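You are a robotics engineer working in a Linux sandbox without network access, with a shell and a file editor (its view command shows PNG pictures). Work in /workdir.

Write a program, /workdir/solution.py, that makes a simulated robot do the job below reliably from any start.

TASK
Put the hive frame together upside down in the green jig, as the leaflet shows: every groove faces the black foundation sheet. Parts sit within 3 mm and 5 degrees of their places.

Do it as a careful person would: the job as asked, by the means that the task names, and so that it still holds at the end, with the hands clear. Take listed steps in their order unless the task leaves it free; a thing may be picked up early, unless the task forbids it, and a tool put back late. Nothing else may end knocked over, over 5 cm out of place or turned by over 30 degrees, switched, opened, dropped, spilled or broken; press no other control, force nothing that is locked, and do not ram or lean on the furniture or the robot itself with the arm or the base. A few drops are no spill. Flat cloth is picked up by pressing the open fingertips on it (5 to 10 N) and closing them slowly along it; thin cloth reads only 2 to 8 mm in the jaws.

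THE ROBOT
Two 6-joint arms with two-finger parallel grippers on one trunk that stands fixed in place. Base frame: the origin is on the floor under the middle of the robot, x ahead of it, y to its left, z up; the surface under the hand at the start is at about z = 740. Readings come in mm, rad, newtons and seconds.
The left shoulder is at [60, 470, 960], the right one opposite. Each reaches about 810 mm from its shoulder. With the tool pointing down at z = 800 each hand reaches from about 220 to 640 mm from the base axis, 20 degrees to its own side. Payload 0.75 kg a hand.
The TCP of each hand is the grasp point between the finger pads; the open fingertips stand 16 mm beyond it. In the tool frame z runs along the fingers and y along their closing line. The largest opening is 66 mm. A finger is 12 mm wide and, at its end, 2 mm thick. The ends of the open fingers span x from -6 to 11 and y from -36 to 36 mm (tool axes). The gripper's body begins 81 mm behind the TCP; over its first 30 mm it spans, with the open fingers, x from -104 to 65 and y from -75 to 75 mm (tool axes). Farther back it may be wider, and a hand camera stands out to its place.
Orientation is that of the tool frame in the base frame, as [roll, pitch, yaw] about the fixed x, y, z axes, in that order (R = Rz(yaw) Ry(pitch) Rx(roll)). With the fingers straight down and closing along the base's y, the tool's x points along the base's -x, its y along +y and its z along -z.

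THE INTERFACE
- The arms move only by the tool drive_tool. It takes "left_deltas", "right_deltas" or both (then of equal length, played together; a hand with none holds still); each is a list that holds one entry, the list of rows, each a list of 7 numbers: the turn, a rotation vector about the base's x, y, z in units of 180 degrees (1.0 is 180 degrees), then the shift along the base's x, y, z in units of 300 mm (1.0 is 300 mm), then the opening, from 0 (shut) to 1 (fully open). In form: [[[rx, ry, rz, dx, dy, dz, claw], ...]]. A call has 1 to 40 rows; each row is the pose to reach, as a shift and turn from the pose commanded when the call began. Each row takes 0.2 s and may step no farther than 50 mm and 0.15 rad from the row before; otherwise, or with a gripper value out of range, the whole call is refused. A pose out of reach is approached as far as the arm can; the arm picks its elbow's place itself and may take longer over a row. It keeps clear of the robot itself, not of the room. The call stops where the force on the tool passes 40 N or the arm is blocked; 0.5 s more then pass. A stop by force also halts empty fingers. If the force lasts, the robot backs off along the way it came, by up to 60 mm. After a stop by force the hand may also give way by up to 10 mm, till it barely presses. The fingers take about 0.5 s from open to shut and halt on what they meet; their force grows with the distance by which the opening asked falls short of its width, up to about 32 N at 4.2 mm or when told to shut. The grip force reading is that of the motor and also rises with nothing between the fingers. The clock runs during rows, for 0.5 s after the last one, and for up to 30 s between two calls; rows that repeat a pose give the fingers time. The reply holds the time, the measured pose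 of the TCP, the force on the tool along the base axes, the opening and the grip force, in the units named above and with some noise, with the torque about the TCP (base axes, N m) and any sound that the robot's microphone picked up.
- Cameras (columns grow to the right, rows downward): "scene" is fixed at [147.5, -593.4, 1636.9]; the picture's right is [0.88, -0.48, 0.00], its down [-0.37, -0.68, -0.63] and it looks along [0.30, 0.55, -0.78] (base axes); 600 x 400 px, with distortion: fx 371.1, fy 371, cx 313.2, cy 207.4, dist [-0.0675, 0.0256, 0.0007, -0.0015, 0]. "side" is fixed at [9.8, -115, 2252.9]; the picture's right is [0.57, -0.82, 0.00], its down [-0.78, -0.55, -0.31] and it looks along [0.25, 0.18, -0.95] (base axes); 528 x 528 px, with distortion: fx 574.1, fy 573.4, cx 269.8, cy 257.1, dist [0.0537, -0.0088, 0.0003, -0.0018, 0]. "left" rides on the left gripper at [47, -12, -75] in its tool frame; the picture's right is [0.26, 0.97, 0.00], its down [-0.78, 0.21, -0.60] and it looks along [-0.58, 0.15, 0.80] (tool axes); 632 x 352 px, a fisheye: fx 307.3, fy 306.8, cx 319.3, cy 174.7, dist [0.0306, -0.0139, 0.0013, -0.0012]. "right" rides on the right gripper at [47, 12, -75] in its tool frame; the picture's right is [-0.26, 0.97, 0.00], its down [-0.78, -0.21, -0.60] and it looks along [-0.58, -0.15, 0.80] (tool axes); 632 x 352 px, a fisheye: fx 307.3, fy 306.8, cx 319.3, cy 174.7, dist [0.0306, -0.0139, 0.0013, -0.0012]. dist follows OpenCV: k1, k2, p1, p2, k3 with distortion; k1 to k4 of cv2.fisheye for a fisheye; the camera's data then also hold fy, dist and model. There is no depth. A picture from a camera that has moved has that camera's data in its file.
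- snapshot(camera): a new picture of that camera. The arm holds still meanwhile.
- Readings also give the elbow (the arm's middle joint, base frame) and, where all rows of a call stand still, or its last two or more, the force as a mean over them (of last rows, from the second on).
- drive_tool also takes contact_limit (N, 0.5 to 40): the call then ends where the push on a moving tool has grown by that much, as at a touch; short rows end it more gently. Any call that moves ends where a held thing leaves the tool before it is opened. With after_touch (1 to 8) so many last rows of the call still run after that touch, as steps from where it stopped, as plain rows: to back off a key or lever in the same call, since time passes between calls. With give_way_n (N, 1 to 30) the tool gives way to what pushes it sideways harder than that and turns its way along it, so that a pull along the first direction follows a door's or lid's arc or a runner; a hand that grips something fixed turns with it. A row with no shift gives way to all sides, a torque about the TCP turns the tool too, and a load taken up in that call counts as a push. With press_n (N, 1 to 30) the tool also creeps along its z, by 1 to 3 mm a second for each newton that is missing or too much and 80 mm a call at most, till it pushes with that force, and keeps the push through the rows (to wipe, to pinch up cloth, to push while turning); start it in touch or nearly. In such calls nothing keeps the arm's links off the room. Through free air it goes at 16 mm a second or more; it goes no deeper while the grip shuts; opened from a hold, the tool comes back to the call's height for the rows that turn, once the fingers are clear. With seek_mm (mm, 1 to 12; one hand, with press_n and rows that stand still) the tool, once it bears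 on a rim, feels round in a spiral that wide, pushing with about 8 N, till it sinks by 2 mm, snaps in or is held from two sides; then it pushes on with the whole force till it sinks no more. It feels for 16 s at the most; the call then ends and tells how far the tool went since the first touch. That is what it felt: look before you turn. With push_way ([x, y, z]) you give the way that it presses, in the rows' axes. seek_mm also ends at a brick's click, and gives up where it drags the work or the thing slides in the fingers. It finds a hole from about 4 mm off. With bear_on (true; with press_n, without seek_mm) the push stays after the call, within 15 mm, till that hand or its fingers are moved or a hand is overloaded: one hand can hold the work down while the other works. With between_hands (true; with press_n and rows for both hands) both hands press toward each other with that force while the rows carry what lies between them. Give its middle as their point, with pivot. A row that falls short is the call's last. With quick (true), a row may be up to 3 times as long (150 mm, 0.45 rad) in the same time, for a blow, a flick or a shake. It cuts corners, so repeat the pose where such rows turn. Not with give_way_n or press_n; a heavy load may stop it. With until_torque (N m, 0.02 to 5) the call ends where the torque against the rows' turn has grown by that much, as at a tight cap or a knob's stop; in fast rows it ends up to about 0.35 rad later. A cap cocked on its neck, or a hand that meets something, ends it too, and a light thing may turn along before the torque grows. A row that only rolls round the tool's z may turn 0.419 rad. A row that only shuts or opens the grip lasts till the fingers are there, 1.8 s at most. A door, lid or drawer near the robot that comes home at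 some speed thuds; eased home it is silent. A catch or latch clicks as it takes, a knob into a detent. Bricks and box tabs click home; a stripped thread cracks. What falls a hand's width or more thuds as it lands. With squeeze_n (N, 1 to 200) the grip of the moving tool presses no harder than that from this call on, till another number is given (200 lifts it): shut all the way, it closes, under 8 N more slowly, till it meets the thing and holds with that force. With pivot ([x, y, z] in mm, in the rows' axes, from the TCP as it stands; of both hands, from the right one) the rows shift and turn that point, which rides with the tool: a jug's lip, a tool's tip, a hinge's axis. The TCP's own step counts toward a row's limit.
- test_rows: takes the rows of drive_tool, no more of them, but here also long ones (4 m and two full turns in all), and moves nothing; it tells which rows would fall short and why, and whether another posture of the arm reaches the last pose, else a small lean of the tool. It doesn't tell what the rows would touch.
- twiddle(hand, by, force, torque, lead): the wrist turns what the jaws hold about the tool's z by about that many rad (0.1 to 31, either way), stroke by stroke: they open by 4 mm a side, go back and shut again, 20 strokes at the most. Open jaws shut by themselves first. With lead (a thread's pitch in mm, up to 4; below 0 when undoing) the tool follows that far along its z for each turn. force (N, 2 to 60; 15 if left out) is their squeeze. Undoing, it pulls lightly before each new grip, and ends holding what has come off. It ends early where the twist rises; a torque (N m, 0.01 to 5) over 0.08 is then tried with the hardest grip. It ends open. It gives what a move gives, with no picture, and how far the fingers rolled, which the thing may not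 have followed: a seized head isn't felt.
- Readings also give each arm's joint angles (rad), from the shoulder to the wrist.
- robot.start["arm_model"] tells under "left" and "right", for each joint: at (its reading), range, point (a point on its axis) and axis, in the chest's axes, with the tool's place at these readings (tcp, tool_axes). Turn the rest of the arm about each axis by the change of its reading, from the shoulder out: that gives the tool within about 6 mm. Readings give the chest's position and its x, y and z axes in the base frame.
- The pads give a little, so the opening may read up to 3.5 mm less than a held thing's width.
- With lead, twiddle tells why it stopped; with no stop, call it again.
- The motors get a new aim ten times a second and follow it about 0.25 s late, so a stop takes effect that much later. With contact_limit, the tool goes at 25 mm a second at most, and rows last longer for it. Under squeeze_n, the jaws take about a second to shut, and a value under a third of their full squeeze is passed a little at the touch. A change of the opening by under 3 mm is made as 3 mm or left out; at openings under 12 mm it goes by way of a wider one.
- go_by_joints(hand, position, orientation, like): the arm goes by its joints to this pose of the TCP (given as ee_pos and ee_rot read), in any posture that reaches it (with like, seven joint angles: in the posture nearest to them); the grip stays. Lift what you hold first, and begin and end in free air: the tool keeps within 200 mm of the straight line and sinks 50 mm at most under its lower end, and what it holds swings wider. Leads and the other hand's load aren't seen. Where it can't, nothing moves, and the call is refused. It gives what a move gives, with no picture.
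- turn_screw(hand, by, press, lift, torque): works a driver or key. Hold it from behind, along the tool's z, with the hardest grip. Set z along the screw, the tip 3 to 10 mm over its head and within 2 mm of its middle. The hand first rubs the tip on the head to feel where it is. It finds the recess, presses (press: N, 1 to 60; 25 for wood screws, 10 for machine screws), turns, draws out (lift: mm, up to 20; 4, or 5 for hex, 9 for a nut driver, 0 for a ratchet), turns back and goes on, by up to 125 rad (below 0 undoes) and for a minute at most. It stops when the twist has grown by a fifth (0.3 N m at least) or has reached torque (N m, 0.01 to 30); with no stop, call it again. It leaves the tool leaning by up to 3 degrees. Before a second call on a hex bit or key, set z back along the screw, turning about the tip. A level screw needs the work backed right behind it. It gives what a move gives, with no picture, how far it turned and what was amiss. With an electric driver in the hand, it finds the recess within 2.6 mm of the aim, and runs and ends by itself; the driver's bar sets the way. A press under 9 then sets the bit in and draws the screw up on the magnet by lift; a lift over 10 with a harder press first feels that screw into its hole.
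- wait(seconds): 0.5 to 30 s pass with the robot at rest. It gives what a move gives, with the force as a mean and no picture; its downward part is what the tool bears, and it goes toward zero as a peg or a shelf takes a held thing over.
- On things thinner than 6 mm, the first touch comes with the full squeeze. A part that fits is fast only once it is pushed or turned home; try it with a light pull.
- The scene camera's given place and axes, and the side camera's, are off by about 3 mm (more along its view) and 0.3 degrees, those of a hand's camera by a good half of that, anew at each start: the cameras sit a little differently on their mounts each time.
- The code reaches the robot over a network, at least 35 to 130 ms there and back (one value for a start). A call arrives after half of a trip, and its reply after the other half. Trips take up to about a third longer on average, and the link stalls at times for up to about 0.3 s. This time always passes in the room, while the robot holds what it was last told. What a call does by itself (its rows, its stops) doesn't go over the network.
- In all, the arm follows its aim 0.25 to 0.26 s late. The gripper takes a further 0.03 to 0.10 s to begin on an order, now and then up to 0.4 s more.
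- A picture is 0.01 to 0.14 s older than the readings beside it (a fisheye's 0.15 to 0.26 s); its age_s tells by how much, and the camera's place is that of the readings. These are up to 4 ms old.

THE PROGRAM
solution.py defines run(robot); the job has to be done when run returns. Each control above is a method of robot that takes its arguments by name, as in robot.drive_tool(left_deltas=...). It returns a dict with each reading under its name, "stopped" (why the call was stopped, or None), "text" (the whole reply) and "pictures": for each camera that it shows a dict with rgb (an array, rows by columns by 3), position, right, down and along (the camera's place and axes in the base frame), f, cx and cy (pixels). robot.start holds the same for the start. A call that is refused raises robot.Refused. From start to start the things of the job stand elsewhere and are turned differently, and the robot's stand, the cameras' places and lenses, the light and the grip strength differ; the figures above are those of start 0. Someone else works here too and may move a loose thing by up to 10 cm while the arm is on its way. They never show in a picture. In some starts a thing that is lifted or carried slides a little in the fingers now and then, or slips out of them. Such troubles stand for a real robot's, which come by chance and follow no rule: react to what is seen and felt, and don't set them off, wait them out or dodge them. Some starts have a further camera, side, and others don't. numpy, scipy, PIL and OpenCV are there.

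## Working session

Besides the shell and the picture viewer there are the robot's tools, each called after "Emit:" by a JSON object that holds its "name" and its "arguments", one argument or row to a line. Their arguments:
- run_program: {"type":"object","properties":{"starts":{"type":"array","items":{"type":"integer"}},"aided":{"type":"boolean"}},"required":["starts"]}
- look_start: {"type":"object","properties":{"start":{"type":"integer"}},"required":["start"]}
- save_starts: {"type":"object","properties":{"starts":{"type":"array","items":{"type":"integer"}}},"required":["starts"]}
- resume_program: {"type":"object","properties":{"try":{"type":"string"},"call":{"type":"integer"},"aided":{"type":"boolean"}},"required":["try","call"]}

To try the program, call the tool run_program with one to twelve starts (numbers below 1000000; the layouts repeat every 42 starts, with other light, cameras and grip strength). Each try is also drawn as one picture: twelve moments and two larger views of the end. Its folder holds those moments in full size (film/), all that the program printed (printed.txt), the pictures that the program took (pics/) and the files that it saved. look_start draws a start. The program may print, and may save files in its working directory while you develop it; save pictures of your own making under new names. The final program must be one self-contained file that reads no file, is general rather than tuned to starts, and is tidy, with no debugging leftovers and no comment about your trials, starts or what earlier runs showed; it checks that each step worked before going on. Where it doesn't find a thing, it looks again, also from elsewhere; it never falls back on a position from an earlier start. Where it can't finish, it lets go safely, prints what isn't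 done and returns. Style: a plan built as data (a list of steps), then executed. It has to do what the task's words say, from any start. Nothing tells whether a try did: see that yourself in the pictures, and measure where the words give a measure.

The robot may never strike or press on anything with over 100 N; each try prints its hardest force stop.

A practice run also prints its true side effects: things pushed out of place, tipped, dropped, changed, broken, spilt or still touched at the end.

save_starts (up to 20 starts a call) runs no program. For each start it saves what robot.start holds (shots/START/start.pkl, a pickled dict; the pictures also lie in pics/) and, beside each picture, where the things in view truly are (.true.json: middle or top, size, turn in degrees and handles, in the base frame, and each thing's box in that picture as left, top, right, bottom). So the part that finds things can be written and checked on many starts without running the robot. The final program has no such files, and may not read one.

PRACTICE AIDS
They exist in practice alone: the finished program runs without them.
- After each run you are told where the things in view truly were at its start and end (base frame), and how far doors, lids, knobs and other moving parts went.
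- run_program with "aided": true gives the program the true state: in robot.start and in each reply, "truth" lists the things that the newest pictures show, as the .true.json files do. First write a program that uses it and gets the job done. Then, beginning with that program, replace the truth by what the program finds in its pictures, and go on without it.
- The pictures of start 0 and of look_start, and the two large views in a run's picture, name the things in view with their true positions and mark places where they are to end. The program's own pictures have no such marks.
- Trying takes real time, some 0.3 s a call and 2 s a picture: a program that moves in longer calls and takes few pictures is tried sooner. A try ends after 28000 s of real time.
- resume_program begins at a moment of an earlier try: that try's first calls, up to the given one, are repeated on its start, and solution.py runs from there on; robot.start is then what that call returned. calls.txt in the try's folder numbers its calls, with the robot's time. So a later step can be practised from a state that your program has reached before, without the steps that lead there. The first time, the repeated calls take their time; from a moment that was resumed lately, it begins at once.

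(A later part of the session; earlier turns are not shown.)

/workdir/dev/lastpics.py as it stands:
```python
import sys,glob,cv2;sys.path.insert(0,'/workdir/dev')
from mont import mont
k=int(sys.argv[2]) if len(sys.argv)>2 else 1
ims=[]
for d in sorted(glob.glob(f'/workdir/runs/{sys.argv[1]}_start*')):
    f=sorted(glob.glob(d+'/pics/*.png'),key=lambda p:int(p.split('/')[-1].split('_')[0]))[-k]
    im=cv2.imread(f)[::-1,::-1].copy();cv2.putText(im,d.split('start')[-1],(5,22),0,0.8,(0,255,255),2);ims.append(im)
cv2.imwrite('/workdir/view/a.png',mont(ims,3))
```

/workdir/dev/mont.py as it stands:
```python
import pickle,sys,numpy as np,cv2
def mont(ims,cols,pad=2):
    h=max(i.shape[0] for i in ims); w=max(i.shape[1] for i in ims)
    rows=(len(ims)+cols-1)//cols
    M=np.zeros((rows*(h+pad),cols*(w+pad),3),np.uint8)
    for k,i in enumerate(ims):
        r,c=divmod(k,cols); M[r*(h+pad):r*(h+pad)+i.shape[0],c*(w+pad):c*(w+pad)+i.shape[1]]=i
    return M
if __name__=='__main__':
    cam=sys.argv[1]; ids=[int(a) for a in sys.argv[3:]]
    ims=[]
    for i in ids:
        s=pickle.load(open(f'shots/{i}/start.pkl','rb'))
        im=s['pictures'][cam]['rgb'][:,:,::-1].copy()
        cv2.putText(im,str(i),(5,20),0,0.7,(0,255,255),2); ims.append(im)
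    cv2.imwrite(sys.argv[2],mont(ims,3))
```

View /workdir/view/a.png

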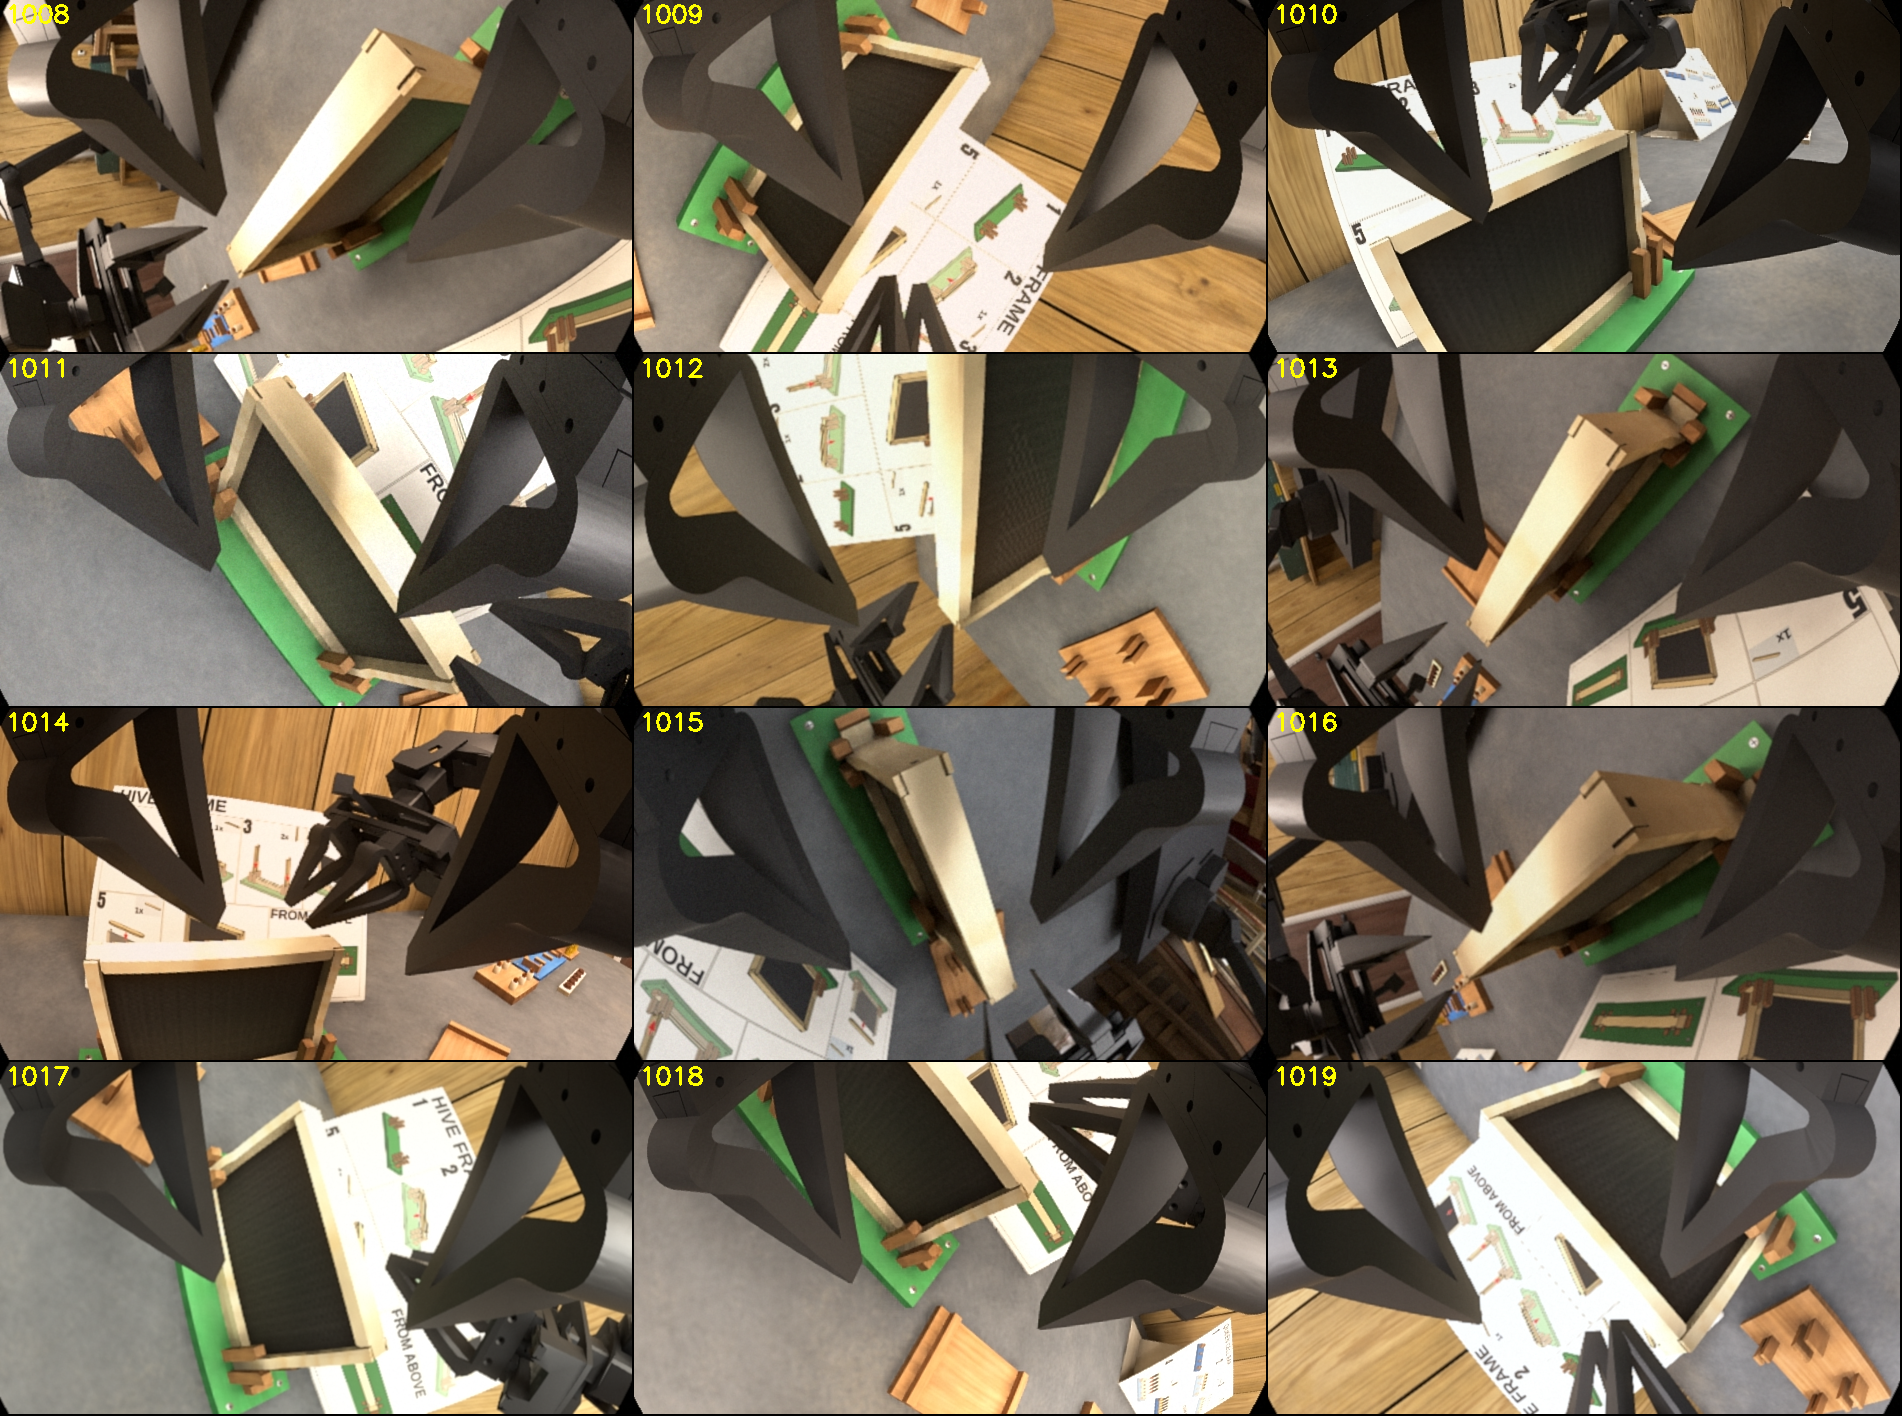

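Emit:
{"name": "run_program", "arguments": {
  "starts": [1020,1021,1022,1023,1024,1025,1026,1027,1028,1029,1030,1031]
}}

```text
start 1020: the program ran to its end; ended at 1042 s after 426 calls; force stops 0; side effects: none; picture: runs/043_start1020/film.png
truly, at the start (base frame, mm): frame top bar middle [593.0, -262.0, 769.0], turned -91.0 degrees; frame end bar middle [583.0, 397.0, 829.0], turned -111.0 degrees; frame end bar middle [547.0, 304.0, 829.0], turned -111.0 degrees; foundation sheet middle [626.0, 327.0, 820.0], turned -111.0 degrees; frame bottom bar middle [653.0, -263.0, 765.0], turned -91.0 degrees
truly, at the end (base frame, mm): frame top bar middle [541.0, 30.0, 764.0], turned -90.0 degrees; frame end bar middle [541.0, 128.0, 834.0], turned 0.0 degrees; frame end bar middle [541.0, -68.0, 834.0], turned 180.0 degrees; foundation sheet middle [541.0, 31.0, 837.0], turned 90.0 degrees; frame bottom bar middle [541.0, 30.0, 909.0], turned -90.0 degrees; queen cell cup middle [510.0, -545.0, 769.0], turned -90.0 degrees; frame parts rack middle [593.0, 339.0, 761.0], turned -111.0 degrees
The frame is together.

start 1021: the program ran to its end; ended at 892 s after 361 calls; force stops 0; side effects: none; picture: runs/043_start1021/film.png
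truly, at the start (base frame, mm): frame top bar middle [521.0, -361.0, 769.0], turned -58.0 degrees; frame end bar middle [499.0, 246.0, 829.0], turned -85.0 degrees; frame end bar middle [507.0, 146.0, 829.0], turned -85.0 degrees; foundation sheet middle [567.0, 201.0, 820.0], turned -85.0 degrees; frame bottom bar middle [572.0, -329.0, 765.0], turned -58.0 degrees; bar rest middle [547.0, -345.0, 750.0], turned -58.0 degrees
truly, at the end (base frame, mm): frame top bar middle [541.0, -70.0, 764.0], turned -90.0 degrees; frame end bar middle [541.0, 28.0, 834.0], turned 0.0 degrees; frame end bar middle [541.0, -168.0, 834.0], turned -180.0 degrees; foundation sheet middle [541.0, -70.0, 837.0], turned -90.0 degrees; frame bottom bar middle [541.0, -70.0, 909.0], turned 90.0 degrees; bar rest middle [547.0, -345.0, 750.0], turned -58.0 degrees; frame parts rack middle [532.0, 199.0, 761.0], turned -85.0 degrees
The frame is together.

start 1022: the program ran to its end; ended at 948 s after 381 calls; force stops 0; side effects: none; picture: runs/043_start1022/film.png
truly, at the start (base frame, mm): frame top bar middle [507.0, -249.0, 769.0], turned -112.0 degrees; frame end bar middle [458.0, 340.0, 829.0], turned -61.0 degrees; frame end bar middle [506.0, 252.0, 829.0], turned -61.0 degrees; foundation sheet middle [539.0, 328.0, 820.0], turned -61.0 degrees; frame bottom bar middle [563.0, -272.0, 765.0], turned -112.0 degrees; bar rest middle [535.0, -261.0, 750.0], turned -112.0 degrees; hive frame leaflet middle [759.0, 12.0, 873.0], turned -96.0 degrees
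truly, at the end (base frame, mm): frame top bar middle [541.0, 30.0, 764.0], turned -90.0 degrees; frame end bar middle [541.0, 128.0, 834.0], turned 0.0 degrees; frame end bar middle [540.0, -68.0, 834.0], turned 180.0 degrees; foundation sheet middle [541.0, 29.0, 837.0], turned -90.0 degrees; frame bottom bar middle [541.0, 30.0, 909.0], turned -90.0 degrees; frame parts rack middle [510.0, 311.0, 761.0], turned -61.0 degrees; bar rest middle [535.0, -261.0, 750.0], turned -112.0 degrees; queen cell cup middle [510.0, -545.0, 769.0], turned -90.0 degrees
Trying to find the parts: not found: rest.
The frame is together.

start 1023: the program ran to its end; ended at 1181 s after 464 calls; force stops 0; side effects: none; picture: runs/043_start1023/film.png
truly, at the start (base frame, mm): frame top bar middle [491.0, -287.0, 769.0], turned -92.0 degrees; frame end bar middle [496.0, 354.0, 829.0], turned -65.0 degrees; frame end bar middle [538.0, 264.0, 829.0], turned -65.0 degrees; foundation sheet middle [576.0, 336.0, 820.0], turned -65.0 degrees; frame bottom bar middle [551.0, -289.0, 765.0], turned -92.0 degrees; frame parts rack middle [544.0, 322.0, 761.0], turned -65.0 degrees
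truly, at the end (base frame, mm): frame top bar middle [540.0, 30.0, 764.0], turned -90.0 degrees; frame end bar middle [540.0, 129.0, 835.0], turned 0.0 degrees; frame end bar middle [540.0, -69.0, 835.0], turned 180.0 degrees; foundation sheet middle [540.0, 28.0, 837.0], turned -90.0 degrees; frame bottom bar middle [539.0, 30.0, 909.0], turned -90.0 degrees; bar rest middle [521.0, -288.0, 750.0], turned -92.0 degrees; frame parts rack middle [548.0, 324.0, 761.0], turned -63.0 degrees; queen cell cup middle [510.0, -545.0, 769.0], turned -90.0 degrees
Trying to lay in the top bar: the top bar left the right hand.
Trying to stand the right end bar on it: the end bar B left the right hand.
The frame is together.

start 1024: the program ran to its end; ended at 959 s after 401 calls; force stops 0; side effects: none; picture: runs/043_start1024/film.png
truly, at the start (base frame, mm): frame top bar middle [573.0, -282.0, 769.0], turned -122.0 degrees; frame end bar middle [504.0, 330.0, 829.0], turned -127.0 degrees; frame end bar middle [444.0, 249.0, 829.0], turned -127.0 degrees; foundation sheet middle [526.0, 251.0, 820.0], turned -127.0 degrees; frame bottom bar middle [624.0, -314.0, 765.0], turned -122.0 degrees; frame parts rack middle [498.0, 272.0, 761.0], turned -127.0 degrees; bar rest middle [599.0, -298.0, 750.0], turned -122.0 degrees
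truly, at the end (base frame, mm): frame top bar middle [591.0, 30.0, 764.0], turned -90.0 degrees; frame end bar middle [591.0, 128.0, 834.0], turned 0.0 degrees; frame end bar middle [591.0, -67.0, 834.0], turned -180.0 degrees; foundation sheet middle [591.0, 30.0, 837.0], turned 90.0 degrees; frame bottom bar middle [591.0, 30.0, 909.0], turned -90.0 degrees; frame parts rack middle [498.0, 272.0, 761.0], turned -127.0 degrees; bar rest middle [599.0, -298.0, 750.0], turned -122.0 degrees; queen cell cup middle [560.0, -545.0, 769.0], turned -90.0 degrees
The frame is together.

start 1025: the program ran to its end; ended at 947 s after 401 calls; force stops 0; side effects: none; picture: runs/043_start1025/film.png
truly, at the start (base frame, mm): frame top bar middle [431.0, -296.0, 769.0], turned -87.0 degrees; frame end bar middle [488.0, 425.0, 829.0], turned -120.0 degrees; frame end bar middle [439.0, 338.0, 829.0], turned -120.0 degrees; foundation sheet middle [520.0, 349.0, 820.0], turned -120.0 degrees; frame bottom bar middle [491.0, -293.0, 765.0], turned -87.0 degrees; bar rest middle [461.0, -295.0, 750.0], turned -87.0 degrees; frame parts rack middle [490.0, 366.0, 761.0], turned -120.0 degrees
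truly, at the end (base frame, mm): frame top bar middle [540.0, 30.0, 764.0], turned 90.0 degrees; frame end bar middle [540.0, 128.0, 835.0], turned 0.0 degrees; frame end bar middle [541.0, -67.0, 835.0], turned -180.0 degrees; foundation sheet middle [541.0, 30.0, 837.0], turned 90.0 degrees; frame bottom bar middle [540.0, 30.0, 909.0], turned -90.0 degrees; bar rest middle [461.0, -295.0, 750.0], turned -87.0 degrees; frame parts rack middle [490.0, 366.0, 761.0], turned -120.0 degrees; queen cell cup middle [510.0, -545.0, 769.0], turned -90.0 degrees
The frame is together.

start 1026: the program ran to its end; ended at 929 s after 403 calls; force stops 0; side effects: none; picture: runs/043_start1026/film.png
truly, at the start (base frame, mm): frame top bar middle [475.0, -306.0, 769.0], turned -74.0 degrees; frame end bar middle [497.0, 412.0, 829.0], turned -94.0 degrees; frame end bar middle [490.0, 312.0, 829.0], turned -94.0 degrees; foundation sheet middle [558.0, 357.0, 820.0], turned -94.0 degrees; frame bottom bar middle [532.0, -290.0, 765.0], turned -74.0 degrees; frame parts rack middle [523.0, 360.0, 761.0], turned -94.0 degrees; bar rest middle [503.0, -298.0, 750.0], turned -74.0 degrees
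truly, at the end (base frame, mm): frame top bar middle [590.0, 30.0, 764.0], turned 90.0 degrees; frame end bar middle [590.0, 128.0, 834.0], turned 0.0 degrees; frame end bar middle [590.0, -68.0, 835.0], turned -180.0 degrees; foundation sheet middle [590.0, 30.0, 837.0], turned -90.0 degrees; frame bottom bar middle [590.0, 30.0, 909.0], turned -90.0 degrees; frame parts rack middle [523.0, 360.0, 761.0], turned -94.0 degrees; bar rest middle [503.0, -298.0, 750.0], turned -74.0 degrees; queen cell cup middle [560.0, -545.0, 769.0], turned -90.0 degrees
The frame is together.

start 1027: the program ran to its end; ended at 924 s after 380 calls; force stops 0; side effects: none; picture: runs/043_start1027/film.png
truly, at the start (base frame, mm): frame top bar middle [487.0, -372.0, 769.0], turned -59.0 degrees; frame end bar middle [495.0, 322.0, 829.0], turned -89.0 degrees; frame end bar middle [497.0, 222.0, 829.0], turned -89.0 degrees; foundation sheet middle [561.0, 273.0, 820.0], turned -89.0 degrees; frame bottom bar middle [539.0, -341.0, 765.0], turned -59.0 degrees; bar rest middle [513.0, -356.0, 750.0], turned -59.0 degrees; frame parts rack middle [526.0, 272.0, 761.0], turned -89.0 degrees; hive frame leaflet middle [799.0, -118.0, 873.0], turned -85.0 degrees
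truly, at the end (base frame, mm): frame top bar middle [589.0, -20.0, 764.0], turned 90.0 degrees; frame end bar middle [590.0, 78.0, 835.0], turned 0.0 degrees; frame end bar middle [589.0, -118.0, 835.0], turned -180.0 degrees; foundation sheet middle [589.0, -20.0, 837.0], turned -90.0 degrees; frame bottom bar middle [590.0, -19.0, 909.0], turned 90.0 degrees; bar rest middle [513.0, -356.0, 750.0], turned -59.0 degrees; frame parts rack middle [526.0, 272.0, 761.0], turned -89.0 degrees
The frame is together.

start 1028: the program ran to its end; ended at 897 s after 369 calls; force stops 0; side effects: none; picture: runs/043_start1028/film.png
truly, at the start (base frame, mm): frame top bar middle [572.0, -408.0, 769.0], turned -69.0 degrees; frame end bar middle [507.0, 314.0, 829.0], turned -88.0 degrees; frame end bar middle [510.0, 214.0, 829.0], turned -88.0 degrees; foundation sheet middle [574.0, 266.0, 820.0], turned -88.0 degrees; frame bottom bar middle [628.0, -387.0, 765.0], turned -69.0 degrees
truly, at the end (base frame, mm): frame top bar middle [589.0, -70.0, 764.0], turned 90.0 degrees; frame end bar middle [589.0, 28.0, 834.0], turned 0.0 degrees; frame end bar middle [590.0, -168.0, 835.0], turned 180.0 degrees; foundation sheet middle [590.0, -69.0, 837.0], turned -90.0 degrees; frame bottom bar middle [590.0, -69.0, 909.0], turned 90.0 degrees; frame parts rack middle [539.0, 265.0, 761.0], turned -88.0 degrees; bar rest middle [600.0, -397.0, 750.0], turned -69.0 degrees
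The frame is together.

start 1029: the program ran to its end; ended at 890 s after 373 calls; force stops 0; side effects: none; picture: runs/043_start1029/film.png
truly, at the start (base frame, mm): frame top bar middle [584.0, -307.0, 769.0], turned -107.0 degrees; frame end bar middle [442.0, 352.0, 829.0], turned -77.0 degrees; frame end bar middle [464.0, 255.0, 829.0], turned -77.0 degrees; foundation sheet middle [517.0, 318.0, 820.0], turned -77.0 degrees; frame bottom bar middle [641.0, -325.0, 765.0], turned -107.0 degrees; frame parts rack middle [483.0, 310.0, 761.0], turned -77.0 degrees; bar rest middle [612.0, -316.0, 750.0], turned -107.0 degrees; hive frame leaflet middle [717.0, 96.0, 873.0], turned -91.0 degrees
truly, at the end (base frame, mm): frame top bar middle [540.0, 30.0, 764.0], turned -90.0 degrees; frame end bar middle [541.0, 128.0, 834.0], turned 0.0 degrees; frame end bar middle [539.0, -68.0, 834.0], turned 180.0 degrees; foundation sheet middle [540.0, 29.0, 837.0], turned -90.0 degrees; frame bottom bar middle [540.0, 30.0, 909.0], turned -90.0 degrees; frame parts rack middle [483.0, 310.0, 761.0], turned -77.0 degrees; queen cell cup middle [510.0, -545.0, 769.0], turned -90.0 degrees; bar rest middle [612.0, -316.0, 750.0], turned -107.0 degrees
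The frame is together.

start 1030: the program ran to its end; ended at 1100 s after 440 calls; force stops 0; side effects: none; picture: runs/043_start1030/film.png
truly, at the start (base frame, mm): frame top bar middle [409.0, -329.0, 769.0], turned -74.0 degrees; frame end bar middle [494.0, 350.0, 829.0], turned -114.0 degrees; frame end bar middle [454.0, 259.0, 829.0], turned -114.0 degrees; foundation sheet middle [533.0, 278.0, 820.0], turned -114.0 degrees; frame bottom bar middle [467.0, -312.0, 765.0], turned -74.0 degrees; bar rest middle [438.0, -321.0, 750.0], turned -74.0 degrees
truly, at the end (base frame, mm): frame top bar middle [541.0, -20.0, 764.0], turned -90.0 degrees; frame end bar middle [541.0, 78.0, 834.0], turned 0.0 degrees; frame end bar middle [540.0, -118.0, 834.0], turned 180.0 degrees; foundation sheet middle [541.0, -20.0, 837.0], turned 90.0 degrees; frame bottom bar middle [541.0, -20.0, 909.0], turned 90.0 degrees; bar rest middle [438.0, -321.0, 750.0], turned -74.0 degrees; frame parts rack middle [501.0, 293.0, 761.0], turned -114.0 degrees
Trying to set the bottom bar on top: the bottom bar left the right hand.
Trying to set the bottom bar on top: the bottom bar left the right hand.
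The frame is together.

start 1031: the program ran to its end; ended at 1107 s after 466 calls; force stops 0; side effects: none; picture: runs/043_start1031/film.png
truly, at the start (base frame, mm): frame top bar middle [570.0, -305.0, 769.0], turned -82.0 degrees; frame end bar middle [445.0, 368.0, 829.0], turned -101.0 degrees; frame end bar middle [426.0, 270.0, 829.0], turned -101.0 degrees; foundation sheet middle [499.0, 307.0, 820.0], turned -101.0 degrees; frame bottom bar middle [629.0, -297.0, 765.0], turned -82.0 degrees; frame parts rack middle [465.0, 314.0, 761.0], turned -101.0 degrees
truly, at the end (base frame, mm): frame top bar middle [541.0, 30.0, 764.0], turned -90.0 degrees; frame end bar middle [541.0, 128.0, 834.0], turned 0.0 degrees; frame end bar middle [541.0, -68.0, 834.0], turned 180.0 degrees; foundation sheet middle [541.0, 31.0, 837.0], turned -90.0 degrees; frame bottom bar middle [542.0, 31.0, 909.0], turned -90.0 degrees; frame parts rack middle [466.0, 313.0, 761.0], turned -101.0 degrees; queen cell cup middle [510.0, -545.0, 769.0], turned -90.0 degrees; bar rest middle [599.0, -301.0, 750.0], turned -82.0 degrees
Trying to slide in the sheet: the sheet is not in its seat.
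The frame is together.
```

```bash
cd /workdir && md5sum solution.py dev/solution_v10_clean.py && ls && python3 dev/lastpics.py 043; ls -la view/a.png
```

```text
1850cf0fd9fcec9b552ce59dccfbcecf  solution.py
1850cf0fd9fcec9b552ce59dccfbcecf  dev/solution_v10_clean.py
build.sh
dev
pics
runs
shots
solution.py
src
start0
view
-rw-r--r-- 1 agent agent 3722704 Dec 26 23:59 view/a.png
```

View /workdir/view/a.png

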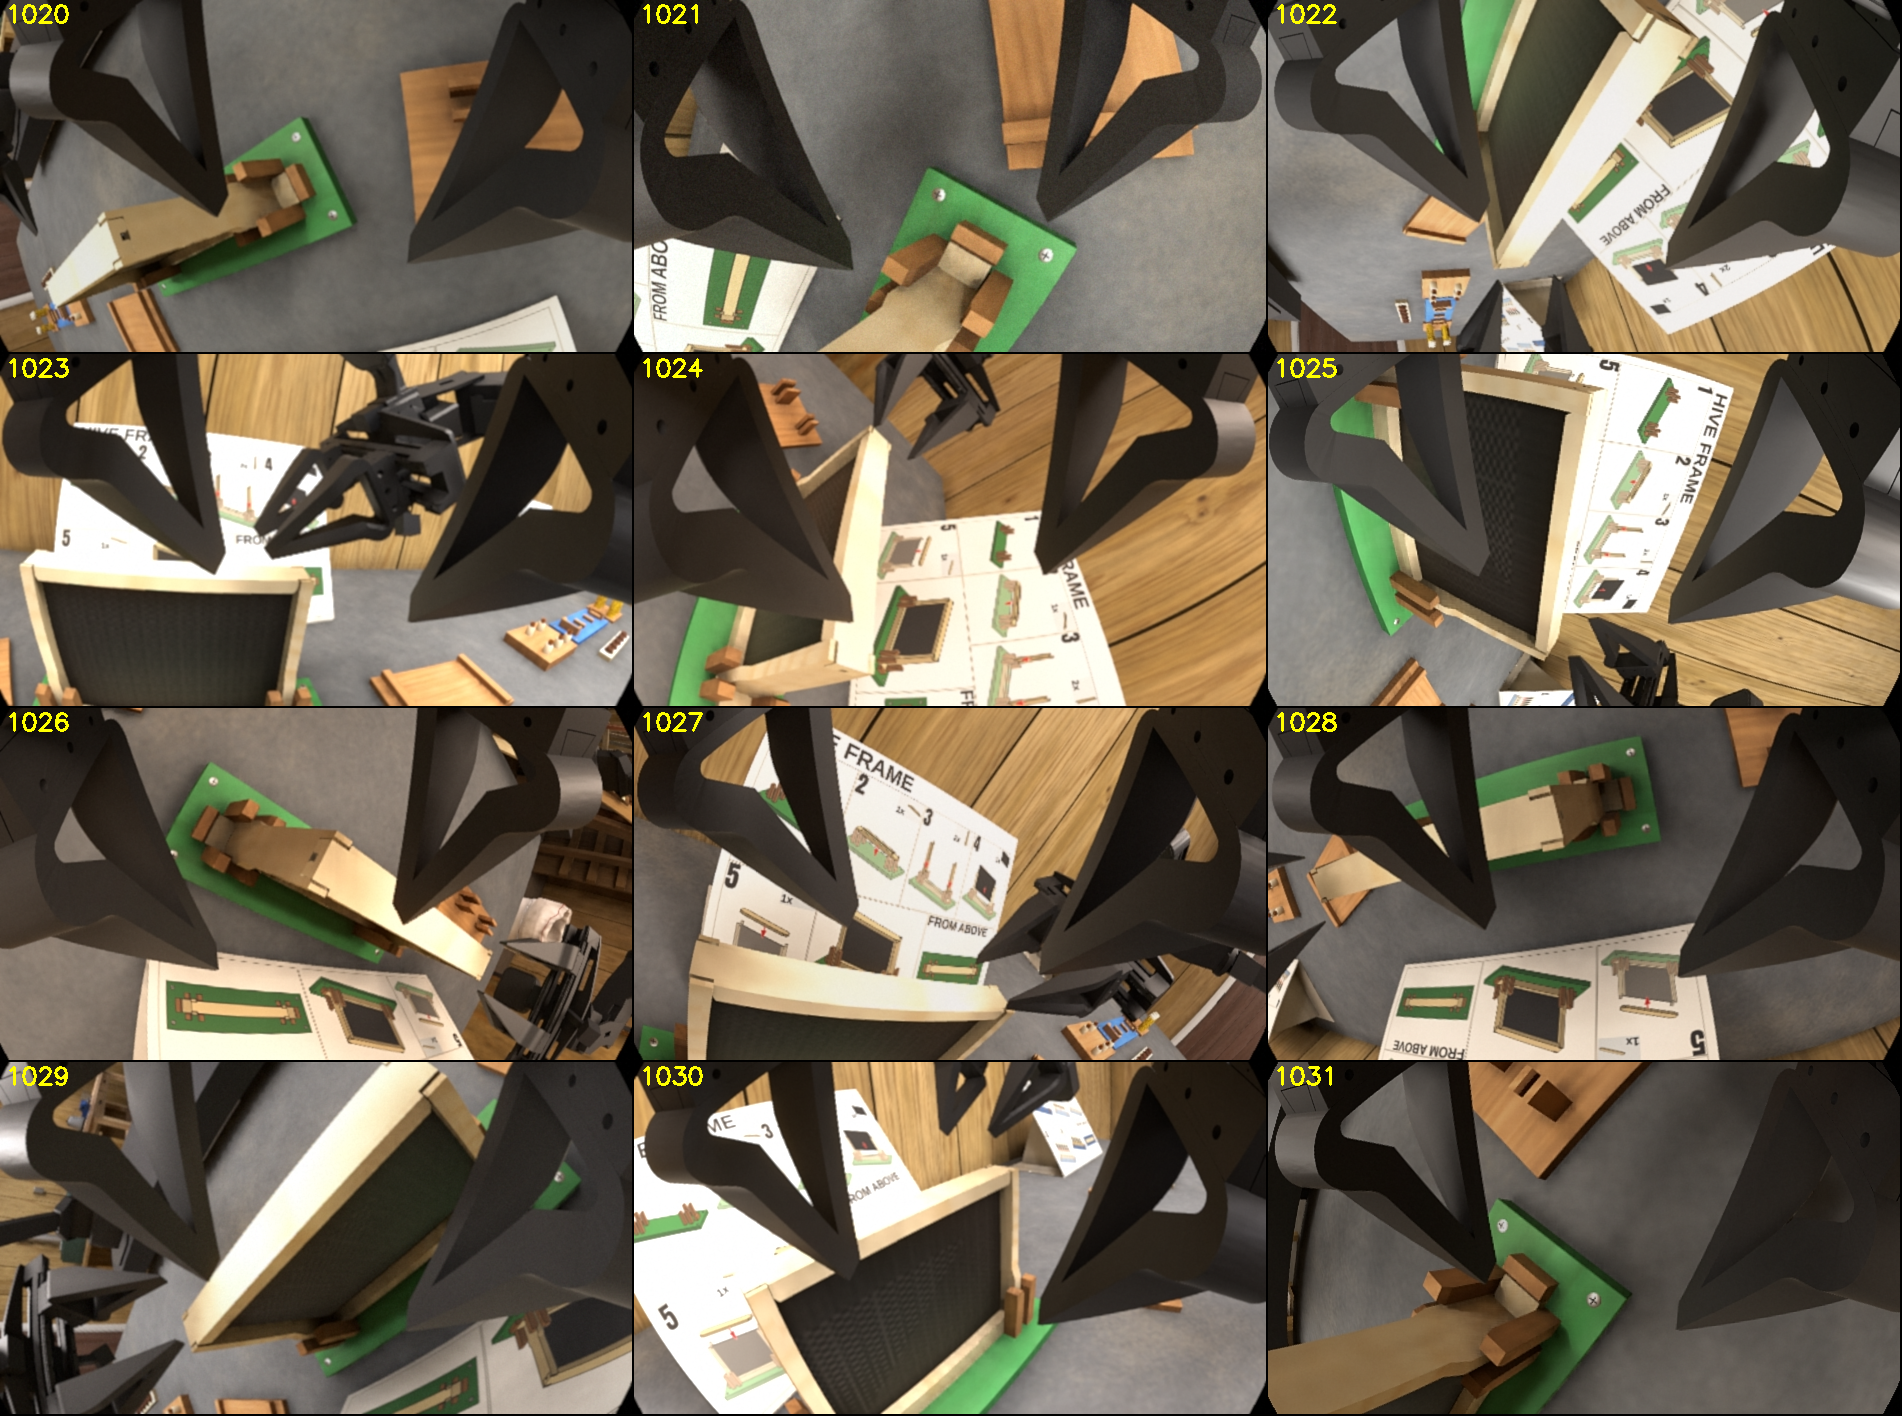

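Emit:
{"name": "run_program", "arguments": {
  "starts": [1032,1033,1034,1035,1036,1037,1038,1039,1040,1041,1042,1043],
  "aided": false
}}

```text
start 1032: the program ran to its end; ended at 944 s after 384 calls; force stops 0; side effects: none; picture: runs/044_start1032/film.png
truly, at the start (base frame, mm): frame top bar middle [471.0, -155.0, 769.0], turned -126.0 degrees; frame end bar middle [414.0, 497.0, 829.0], turned -73.0 degrees; frame end bar middle [442.0, 401.0, 829.0], turned -73.0 degrees; foundation sheet middle [490.0, 467.0, 820.0], turned -73.0 degrees; frame bottom bar middle [520.0, -190.0, 765.0], turned -126.0 degrees; frame parts rack middle [457.0, 457.0, 761.0], turned -73.0 degrees; bar rest middle [496.0, -172.0, 750.0], turned -126.0 degrees
truly, at the end (base frame, mm): frame top bar middle [540.0, 130.0, 764.0], turned -90.0 degrees; frame end bar middle [540.0, 228.0, 835.0], turned 0.0 degrees; frame end bar middle [539.0, 32.0, 834.0], turned 180.0 degrees; foundation sheet middle [539.0, 130.0, 837.0], turned -90.0 degrees; frame bottom bar middle [539.0, 129.0, 909.0], turned -90.0 degrees; queen cell cup middle [510.0, -445.0, 769.0], turned -90.0 degrees; frame parts rack middle [456.0, 457.0, 761.0], turned -74.0 degrees; queen cell cup middle [510.0, -495.0, 769.0], turned -90.0 degrees; queen cell cup middle [570.0, -470.0, 769.0], turned -90.0 degrees; queen cell cup middle [510.0, -545.0, 769.0], turned -90.0 degrees; cup rack middle [540.0, -495.0, 750.0], turned -90.0 degrees; bar rest middle [496.0, -172.0, 750.0], turned -126.0 degrees; queen cell cup middle [570.0, -520.0, 769.0], turned -90.0 degrees
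The frame is together.

start 1033: the program ran to its end; ended at 971 s after 400 calls; force stops 0; side effects: none; picture: runs/044_start1033/film.png
truly, at the start (base frame, mm): frame top bar middle [411.0, -268.0, 769.0], turned -74.0 degrees; frame end bar middle [484.0, 358.0, 829.0], turned -69.0 degrees; frame end bar middle [521.0, 265.0, 829.0], turned -69.0 degrees; foundation sheet middle [563.0, 335.0, 820.0], turned -69.0 degrees; frame bottom bar middle [469.0, -251.0, 765.0], turned -74.0 degrees; frame parts rack middle [531.0, 322.0, 761.0], turned -69.0 degrees; bar rest middle [440.0, -259.0, 750.0], turned -74.0 degrees; hive frame leaflet middle [785.0, 130.0, 873.0], turned -82.0 degrees
truly, at the end (base frame, mm): frame top bar middle [539.0, 30.0, 764.0], turned 90.0 degrees; frame end bar middle [539.0, 128.0, 835.0], turned 0.0 degrees; frame end bar middle [539.0, -68.0, 835.0], turned -180.0 degrees; foundation sheet middle [539.0, 30.0, 837.0], turned -90.0 degrees; frame bottom bar middle [538.0, 31.0, 909.0], turned -90.0 degrees; bar rest middle [440.0, -259.0, 750.0], turned -74.0 degrees; frame parts rack middle [530.0, 322.0, 761.0], turned -68.0 degrees; queen cell cup middle [510.0, -545.0, 769.0], turned -90.0 degrees
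Trying to slide in the sheet: the sheet left the left hand.
The frame is together.

start 1034: the program ran to its end; ended at 928 s after 376 calls; force stops 0; side effects: none; picture: runs/044_start1034/film.png
truly, at the start (base frame, mm): frame top bar middle [447.0, -241.0, 769.0], turned -82.0 degrees; frame end bar middle [436.0, 414.0, 829.0], turned -114.0 degrees; frame end bar middle [395.0, 322.0, 829.0], turned -114.0 degrees; foundation sheet middle [475.0, 341.0, 820.0], turned -114.0 degrees; frame bottom bar middle [506.0, -232.0, 765.0], turned -82.0 degrees; bar rest middle [476.0, -237.0, 750.0], turned -82.0 degrees; frame parts rack middle [443.0, 356.0, 761.0], turned -114.0 degrees
truly, at the end (base frame, mm): frame top bar middle [540.0, 30.0, 764.0], turned -90.0 degrees; frame end bar middle [540.0, 128.0, 834.0], turned 0.0 degrees; frame end bar middle [540.0, -68.0, 834.0], turned -180.0 degrees; foundation sheet middle [540.0, 31.0, 837.0], turned 90.0 degrees; frame bottom bar middle [540.0, 29.0, 909.0], turned -90.0 degrees; frame parts rack middle [443.0, 356.0, 761.0], turned -114.0 degrees; bar rest middle [476.0, -237.0, 750.0], turned -82.0 degrees; queen cell cup middle [510.0, -545.0, 769.0], turned -90.0 degrees
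The frame is together.

start 1035: the program ran to its end; ended at 871 s after 366 calls; force stops 0; side effects: none; picture: runs/044_start1035/film.png
truly, at the start (base frame, mm): frame top bar middle [415.0, -287.0, 769.0], turned -84.0 degrees; frame end bar middle [433.0, 363.0, 829.0], turned -53.0 degrees; frame end bar middle [493.0, 283.0, 829.0], turned -53.0 degrees; foundation sheet middle [515.0, 362.0, 820.0], turned -53.0 degrees; frame bottom bar middle [475.0, -281.0, 765.0], turned -84.0 degrees; bar rest middle [445.0, -284.0, 750.0], turned -84.0 degrees
truly, at the end (base frame, mm): frame top bar middle [540.0, 30.0, 764.0], turned 90.0 degrees; frame end bar middle [539.0, 128.0, 834.0], turned 0.0 degrees; frame end bar middle [540.0, -68.0, 834.0], turned -179.0 degrees; foundation sheet middle [540.0, 30.0, 837.0], turned -89.0 degrees; frame bottom bar middle [540.0, 31.0, 909.0], turned -90.0 degrees; bar rest middle [445.0, -284.0, 750.0], turned -84.0 degrees; frame parts rack middle [487.0, 341.0, 761.0], turned -53.0 degrees; queen cell cup middle [510.0, -545.0, 769.0], turned -90.0 degrees
The frame is together.

start 1036: the program ran to its end; ended at 853 s after 359 calls; force stops 0; side effects: none; picture: runs/044_start1036/film.png
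truly, at the start (base frame, mm): frame top bar middle [455.0, -302.0, 769.0], turned -115.0 degrees; frame end bar middle [387.0, 242.0, 829.0], turned -97.0 degrees; frame end bar middle [375.0, 143.0, 829.0], turned -97.0 degrees; foundation sheet middle [445.0, 184.0, 820.0], turned -97.0 degrees; frame bottom bar middle [509.0, -328.0, 765.0], turned -115.0 degrees; frame parts rack middle [411.0, 189.0, 761.0], turned -97.0 degrees; bar rest middle [482.0, -315.0, 750.0], turned -115.0 degrees
truly, at the end (base frame, mm): frame top bar middle [540.0, 30.0, 764.0], turned -90.0 degrees; frame end bar middle [540.0, 128.0, 835.0], turned 0.0 degrees; frame end bar middle [540.0, -68.0, 835.0], turned -180.0 degrees; foundation sheet middle [540.0, 31.0, 837.0], turned -90.0 degrees; frame bottom bar middle [540.0, 30.0, 909.0], turned -90.0 degrees; bar rest middle [482.0, -315.0, 750.0], turned -115.0 degrees; frame parts rack middle [411.0, 189.0, 761.0], turned -97.0 degrees; queen cell cup middle [510.0, -545.0, 769.0], turned -90.0 degrees
The frame is together.

start 1037: the program ran to its end; ended at 897 s after 365 calls; force stops 0; side effects: none; picture: runs/044_start1037/film.png
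truly, at the start (base frame, mm): frame top bar middle [607.0, -357.0, 769.0], turned -125.0 degrees; frame end bar middle [441.0, 262.0, 829.0], turned -76.0 degrees; frame end bar middle [466.0, 165.0, 829.0], turned -76.0 degrees; foundation sheet middle [517.0, 230.0, 820.0], turned -76.0 degrees; frame bottom bar middle [656.0, -392.0, 765.0], turned -125.0 degrees; queen cell cup middle [510.0, -745.0, 769.0], turned -90.0 degrees; queen cell cup middle [510.0, -695.0, 769.0], turned -90.0 degrees; queen cell cup middle [510.0, -645.0, 769.0], turned -90.0 degrees; cup rack middle [540.0, -695.0, 750.0], turned -90.0 degrees; queen cell cup middle [570.0, -720.0, 769.0], turned -90.0 degrees; queen cell cup middle [570.0, -670.0, 769.0], turned -90.0 degrees; cell bar middle [425.0, -960.0, 751.0], turned -90.0 degrees; frame parts rack middle [483.0, 221.0, 761.0], turned -76.0 degrees
truly, at the end (base frame, mm): frame top bar middle [539.0, -70.0, 764.0], turned -90.0 degrees; frame end bar middle [540.0, 28.0, 834.0], turned 0.0 degrees; frame end bar middle [539.0, -168.0, 835.0], turned 180.0 degrees; foundation sheet middle [539.0, -70.0, 837.0], turned -90.0 degrees; frame bottom bar middle [539.0, -69.0, 909.0], turned -90.0 degrees; frame parts rack middle [483.0, 221.0, 761.0], turned -76.0 degrees
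The frame is together.

start 1038: the program ran to its end; ended at 904 s after 380 calls; force stops 0; side effects: none; picture: runs/044_start1038/film.png
truly, at the start (base frame, mm): frame top bar middle [414.0, -143.0, 769.0], turned -113.0 degrees; frame end bar middle [515.0, 405.0, 829.0], turned -75.0 degrees; frame end bar middle [540.0, 309.0, 829.0], turned -75.0 degrees; foundation sheet middle [591.0, 373.0, 820.0], turned -75.0 degrees; frame bottom bar middle [469.0, -166.0, 765.0], turned -113.0 degrees; bar rest middle [442.0, -155.0, 750.0], turned -113.0 degrees; frame parts rack middle [557.0, 365.0, 761.0], turned -75.0 degrees
truly, at the end (base frame, mm): frame top bar middle [541.0, 80.0, 764.0], turned -90.0 degrees; frame end bar middle [540.0, 178.0, 834.0], turned 0.0 degrees; frame end bar middle [541.0, -18.0, 834.0], turned 180.0 degrees; foundation sheet middle [540.0, 81.0, 837.0], turned -90.0 degrees; frame bottom bar middle [540.0, 81.0, 909.0], turned -90.0 degrees; queen cell cup middle [510.0, -495.0, 769.0], turned -90.0 degrees; frame parts rack middle [558.0, 365.0, 761.0], turned -75.0 degrees; queen cell cup middle [510.0, -545.0, 769.0], turned -90.0 degrees; bar rest middle [442.0, -155.0, 750.0], turned -113.0 degrees; queen cell cup middle [570.0, -520.0, 769.0], turned -90.0 degrees
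The frame is together.

start 1039: the program ran to its end; ended at 999 s after 403 calls; force stops 0; side effects: none; picture: runs/044_start1039/film.png
truly, at the start (base frame, mm): frame top bar middle [489.0, -239.0, 769.0], turned -70.0 degrees; frame end bar middle [523.0, 359.0, 829.0], turned -126.0 degrees; frame end bar middle [465.0, 278.0, 829.0], turned -126.0 degrees; foundation sheet middle [547.0, 280.0, 820.0], turned -126.0 degrees; frame bottom bar middle [546.0, -219.0, 765.0], turned -70.0 degrees; frame parts rack middle [518.0, 301.0, 761.0], turned -126.0 degrees; bar rest middle [518.0, -229.0, 750.0], turned -70.0 degrees
truly, at the end (base frame, mm): frame top bar middle [589.0, 30.0, 764.0], turned 90.0 degrees; frame end bar middle [589.0, 128.0, 834.0], turned 0.0 degrees; frame end bar middle [589.0, -68.0, 834.0], turned -180.0 degrees; foundation sheet middle [590.0, 31.0, 837.0], turned 90.0 degrees; frame bottom bar middle [589.0, 30.0, 909.0], turned -90.0 degrees; frame parts rack middle [519.0, 301.0, 761.0], turned -125.0 degrees; bar rest middle [518.0, -229.0, 750.0], turned -70.0 degrees; queen cell cup middle [560.0, -545.0, 769.0], turned -90.0 degrees
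The frame is together.

start 1040: the program ran to its end; ended at 1142 s after 463 calls; force stops 0; side effects: none; picture: runs/044_start1040/film.png
truly, at the start (base frame, mm): frame top bar middle [504.0, -279.0, 769.0], turned -80.0 degrees; frame end bar middle [508.0, 422.0, 829.0], turned -66.0 degrees; frame end bar middle [548.0, 330.0, 829.0], turned -66.0 degrees; foundation sheet middle [588.0, 402.0, 820.0], turned -66.0 degrees; frame bottom bar middle [563.0, -268.0, 765.0], turned -80.0 degrees; bar rest middle [534.0, -274.0, 750.0], turned -80.0 degrees; frame parts rack middle [556.0, 388.0, 761.0], turned -66.0 degrees
truly, at the end (base frame, mm): frame top bar middle [539.0, 80.0, 764.0], turned -90.0 degrees; frame end bar middle [539.0, 178.0, 835.0], turned 0.0 degrees; frame end bar middle [539.0, -18.0, 834.0], turned 180.0 degrees; foundation sheet middle [539.0, 79.0, 837.0], turned -90.0 degrees; frame bottom bar middle [539.0, 79.0, 909.0], turned -90.0 degrees; queen cell cup middle [510.0, -495.0, 769.0], turned -90.0 degrees; frame parts rack middle [558.0, 390.0, 761.0], turned -64.0 degrees; bar rest middle [534.0, -274.0, 750.0], turned -80.0 degrees; queen cell cup middle [510.0, -545.0, 769.0], turned -90.0 degrees; queen cell cup middle [570.0, -520.0, 769.0], turned -90.0 degrees
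Trying to set the bottom bar on top: the bottom bar is not in its seat.
The frame is together.

start 1041: the program ran to its end; ended at 922 s after 395 calls; force stops 0; side effects: none; picture: runs/044_start1041/film.png
truly, at the start (base frame, mm): frame top bar middle [456.0, -217.0, 769.0], turned -72.0 degrees; frame end bar middle [539.0, 490.0, 829.0], turned -73.0 degrees; frame end bar middle [569.0, 395.0, 829.0], turned -73.0 degrees; foundation sheet middle [616.0, 462.0, 820.0], turned -73.0 degrees; frame bottom bar middle [513.0, -198.0, 765.0], turned -72.0 degrees; frame parts rack middle [583.0, 451.0, 761.0], turned -73.0 degrees; bar rest middle [485.0, -208.0, 750.0], turned -72.0 degrees
truly, at the end (base frame, mm): frame top bar middle [541.0, 130.0, 764.0], turned -90.0 degrees; frame end bar middle [541.0, 228.0, 834.0], turned 1.0 degrees; frame end bar middle [541.0, 32.0, 834.0], turned -180.0 degrees; foundation sheet middle [541.0, 130.0, 837.0], turned -90.0 degrees; frame bottom bar middle [541.0, 130.0, 909.0], turned -90.0 degrees; queen cell cup middle [510.0, -445.0, 769.0], turned -90.0 degrees; queen cell cup middle [510.0, -495.0, 769.0], turned -90.0 degrees; bar rest middle [485.0, -208.0, 750.0], turned -72.0 degrees; queen cell cup middle [570.0, -470.0, 769.0], turned -90.0 degrees; queen cell cup middle [510.0, -545.0, 769.0], turned -90.0 degrees; cup rack middle [540.0, -495.0, 750.0], turned -90.0 degrees; queen cell cup middle [570.0, -520.0, 769.0], turned -90.0 degrees; frame parts rack middle [583.0, 452.0, 761.0], turned -73.0 degrees
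The frame is together.

start 1042: the program ran to its end; ended at 924 s after 369 calls; force stops 0; side effects: none; picture: runs/044_start1042/film.png
truly, at the start (base frame, mm): frame top bar middle [436.0, -279.0, 769.0], turned -115.0 degrees; frame end bar middle [459.0, 333.0, 829.0], turned -64.0 degrees; frame end bar middle [502.0, 242.0, 829.0], turned -64.0 degrees; foundation sheet middle [539.0, 316.0, 820.0], turned -64.0 degrees; frame bottom bar middle [491.0, -304.0, 765.0], turned -115.0 degrees; bar rest middle [463.0, -292.0, 750.0], turned -115.0 degrees; frame parts rack middle [508.0, 300.0, 761.0], turned -64.0 degrees
truly, at the end (base frame, mm): frame top bar middle [540.0, 30.0, 764.0], turned -90.0 degrees; frame end bar middle [540.0, 128.0, 834.0], turned 1.0 degrees; frame end bar middle [541.0, -68.0, 834.0], turned -180.0 degrees; foundation sheet middle [541.0, 31.0, 837.0], turned -90.0 degrees; frame bottom bar middle [540.0, 30.0, 909.0], turned -90.0 degrees; bar rest middle [463.0, -292.0, 750.0], turned -115.0 degrees; frame parts rack middle [508.0, 300.0, 761.0], turned -64.0 degrees; queen cell cup middle [510.0, -545.0, 769.0], turned -90.0 degrees
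The frame is together.

start 1043: the program ran to its end; ended at 935 s after 380 calls; force stops 0; side effects: none; picture: runs/044_start1043/film.png
truly, at the start (base frame, mm): frame top bar middle [534.0, -187.0, 769.0], turned -96.0 degrees; frame end bar middle [497.0, 424.0, 829.0], turned -55.0 degrees; frame end bar middle [555.0, 342.0, 829.0], turned -55.0 degrees; foundation sheet middle [579.0, 421.0, 820.0], turned -55.0 degrees; frame bottom bar middle [593.0, -193.0, 765.0], turned -96.0 degrees; frame parts rack middle [551.0, 400.0, 761.0], turned -55.0 degrees; bar rest middle [563.0, -190.0, 750.0], turned -96.0 degrees
truly, at the end (base frame, mm): frame top bar middle [640.0, 80.0, 764.0], turned -90.0 degrees; frame end bar middle [640.0, 178.0, 835.0], turned 0.0 degrees; frame end bar middle [640.0, -18.0, 835.0], turned 180.0 degrees; foundation sheet middle [640.0, 79.0, 837.0], turned -90.0 degrees; frame bottom bar middle [640.0, 79.0, 909.0], turned -90.0 degrees; frame parts rack middle [551.0, 400.0, 761.0], turned -55.0 degrees; queen cell cup middle [610.0, -495.0, 769.0], turned -90.0 degrees
The frame is together.
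```

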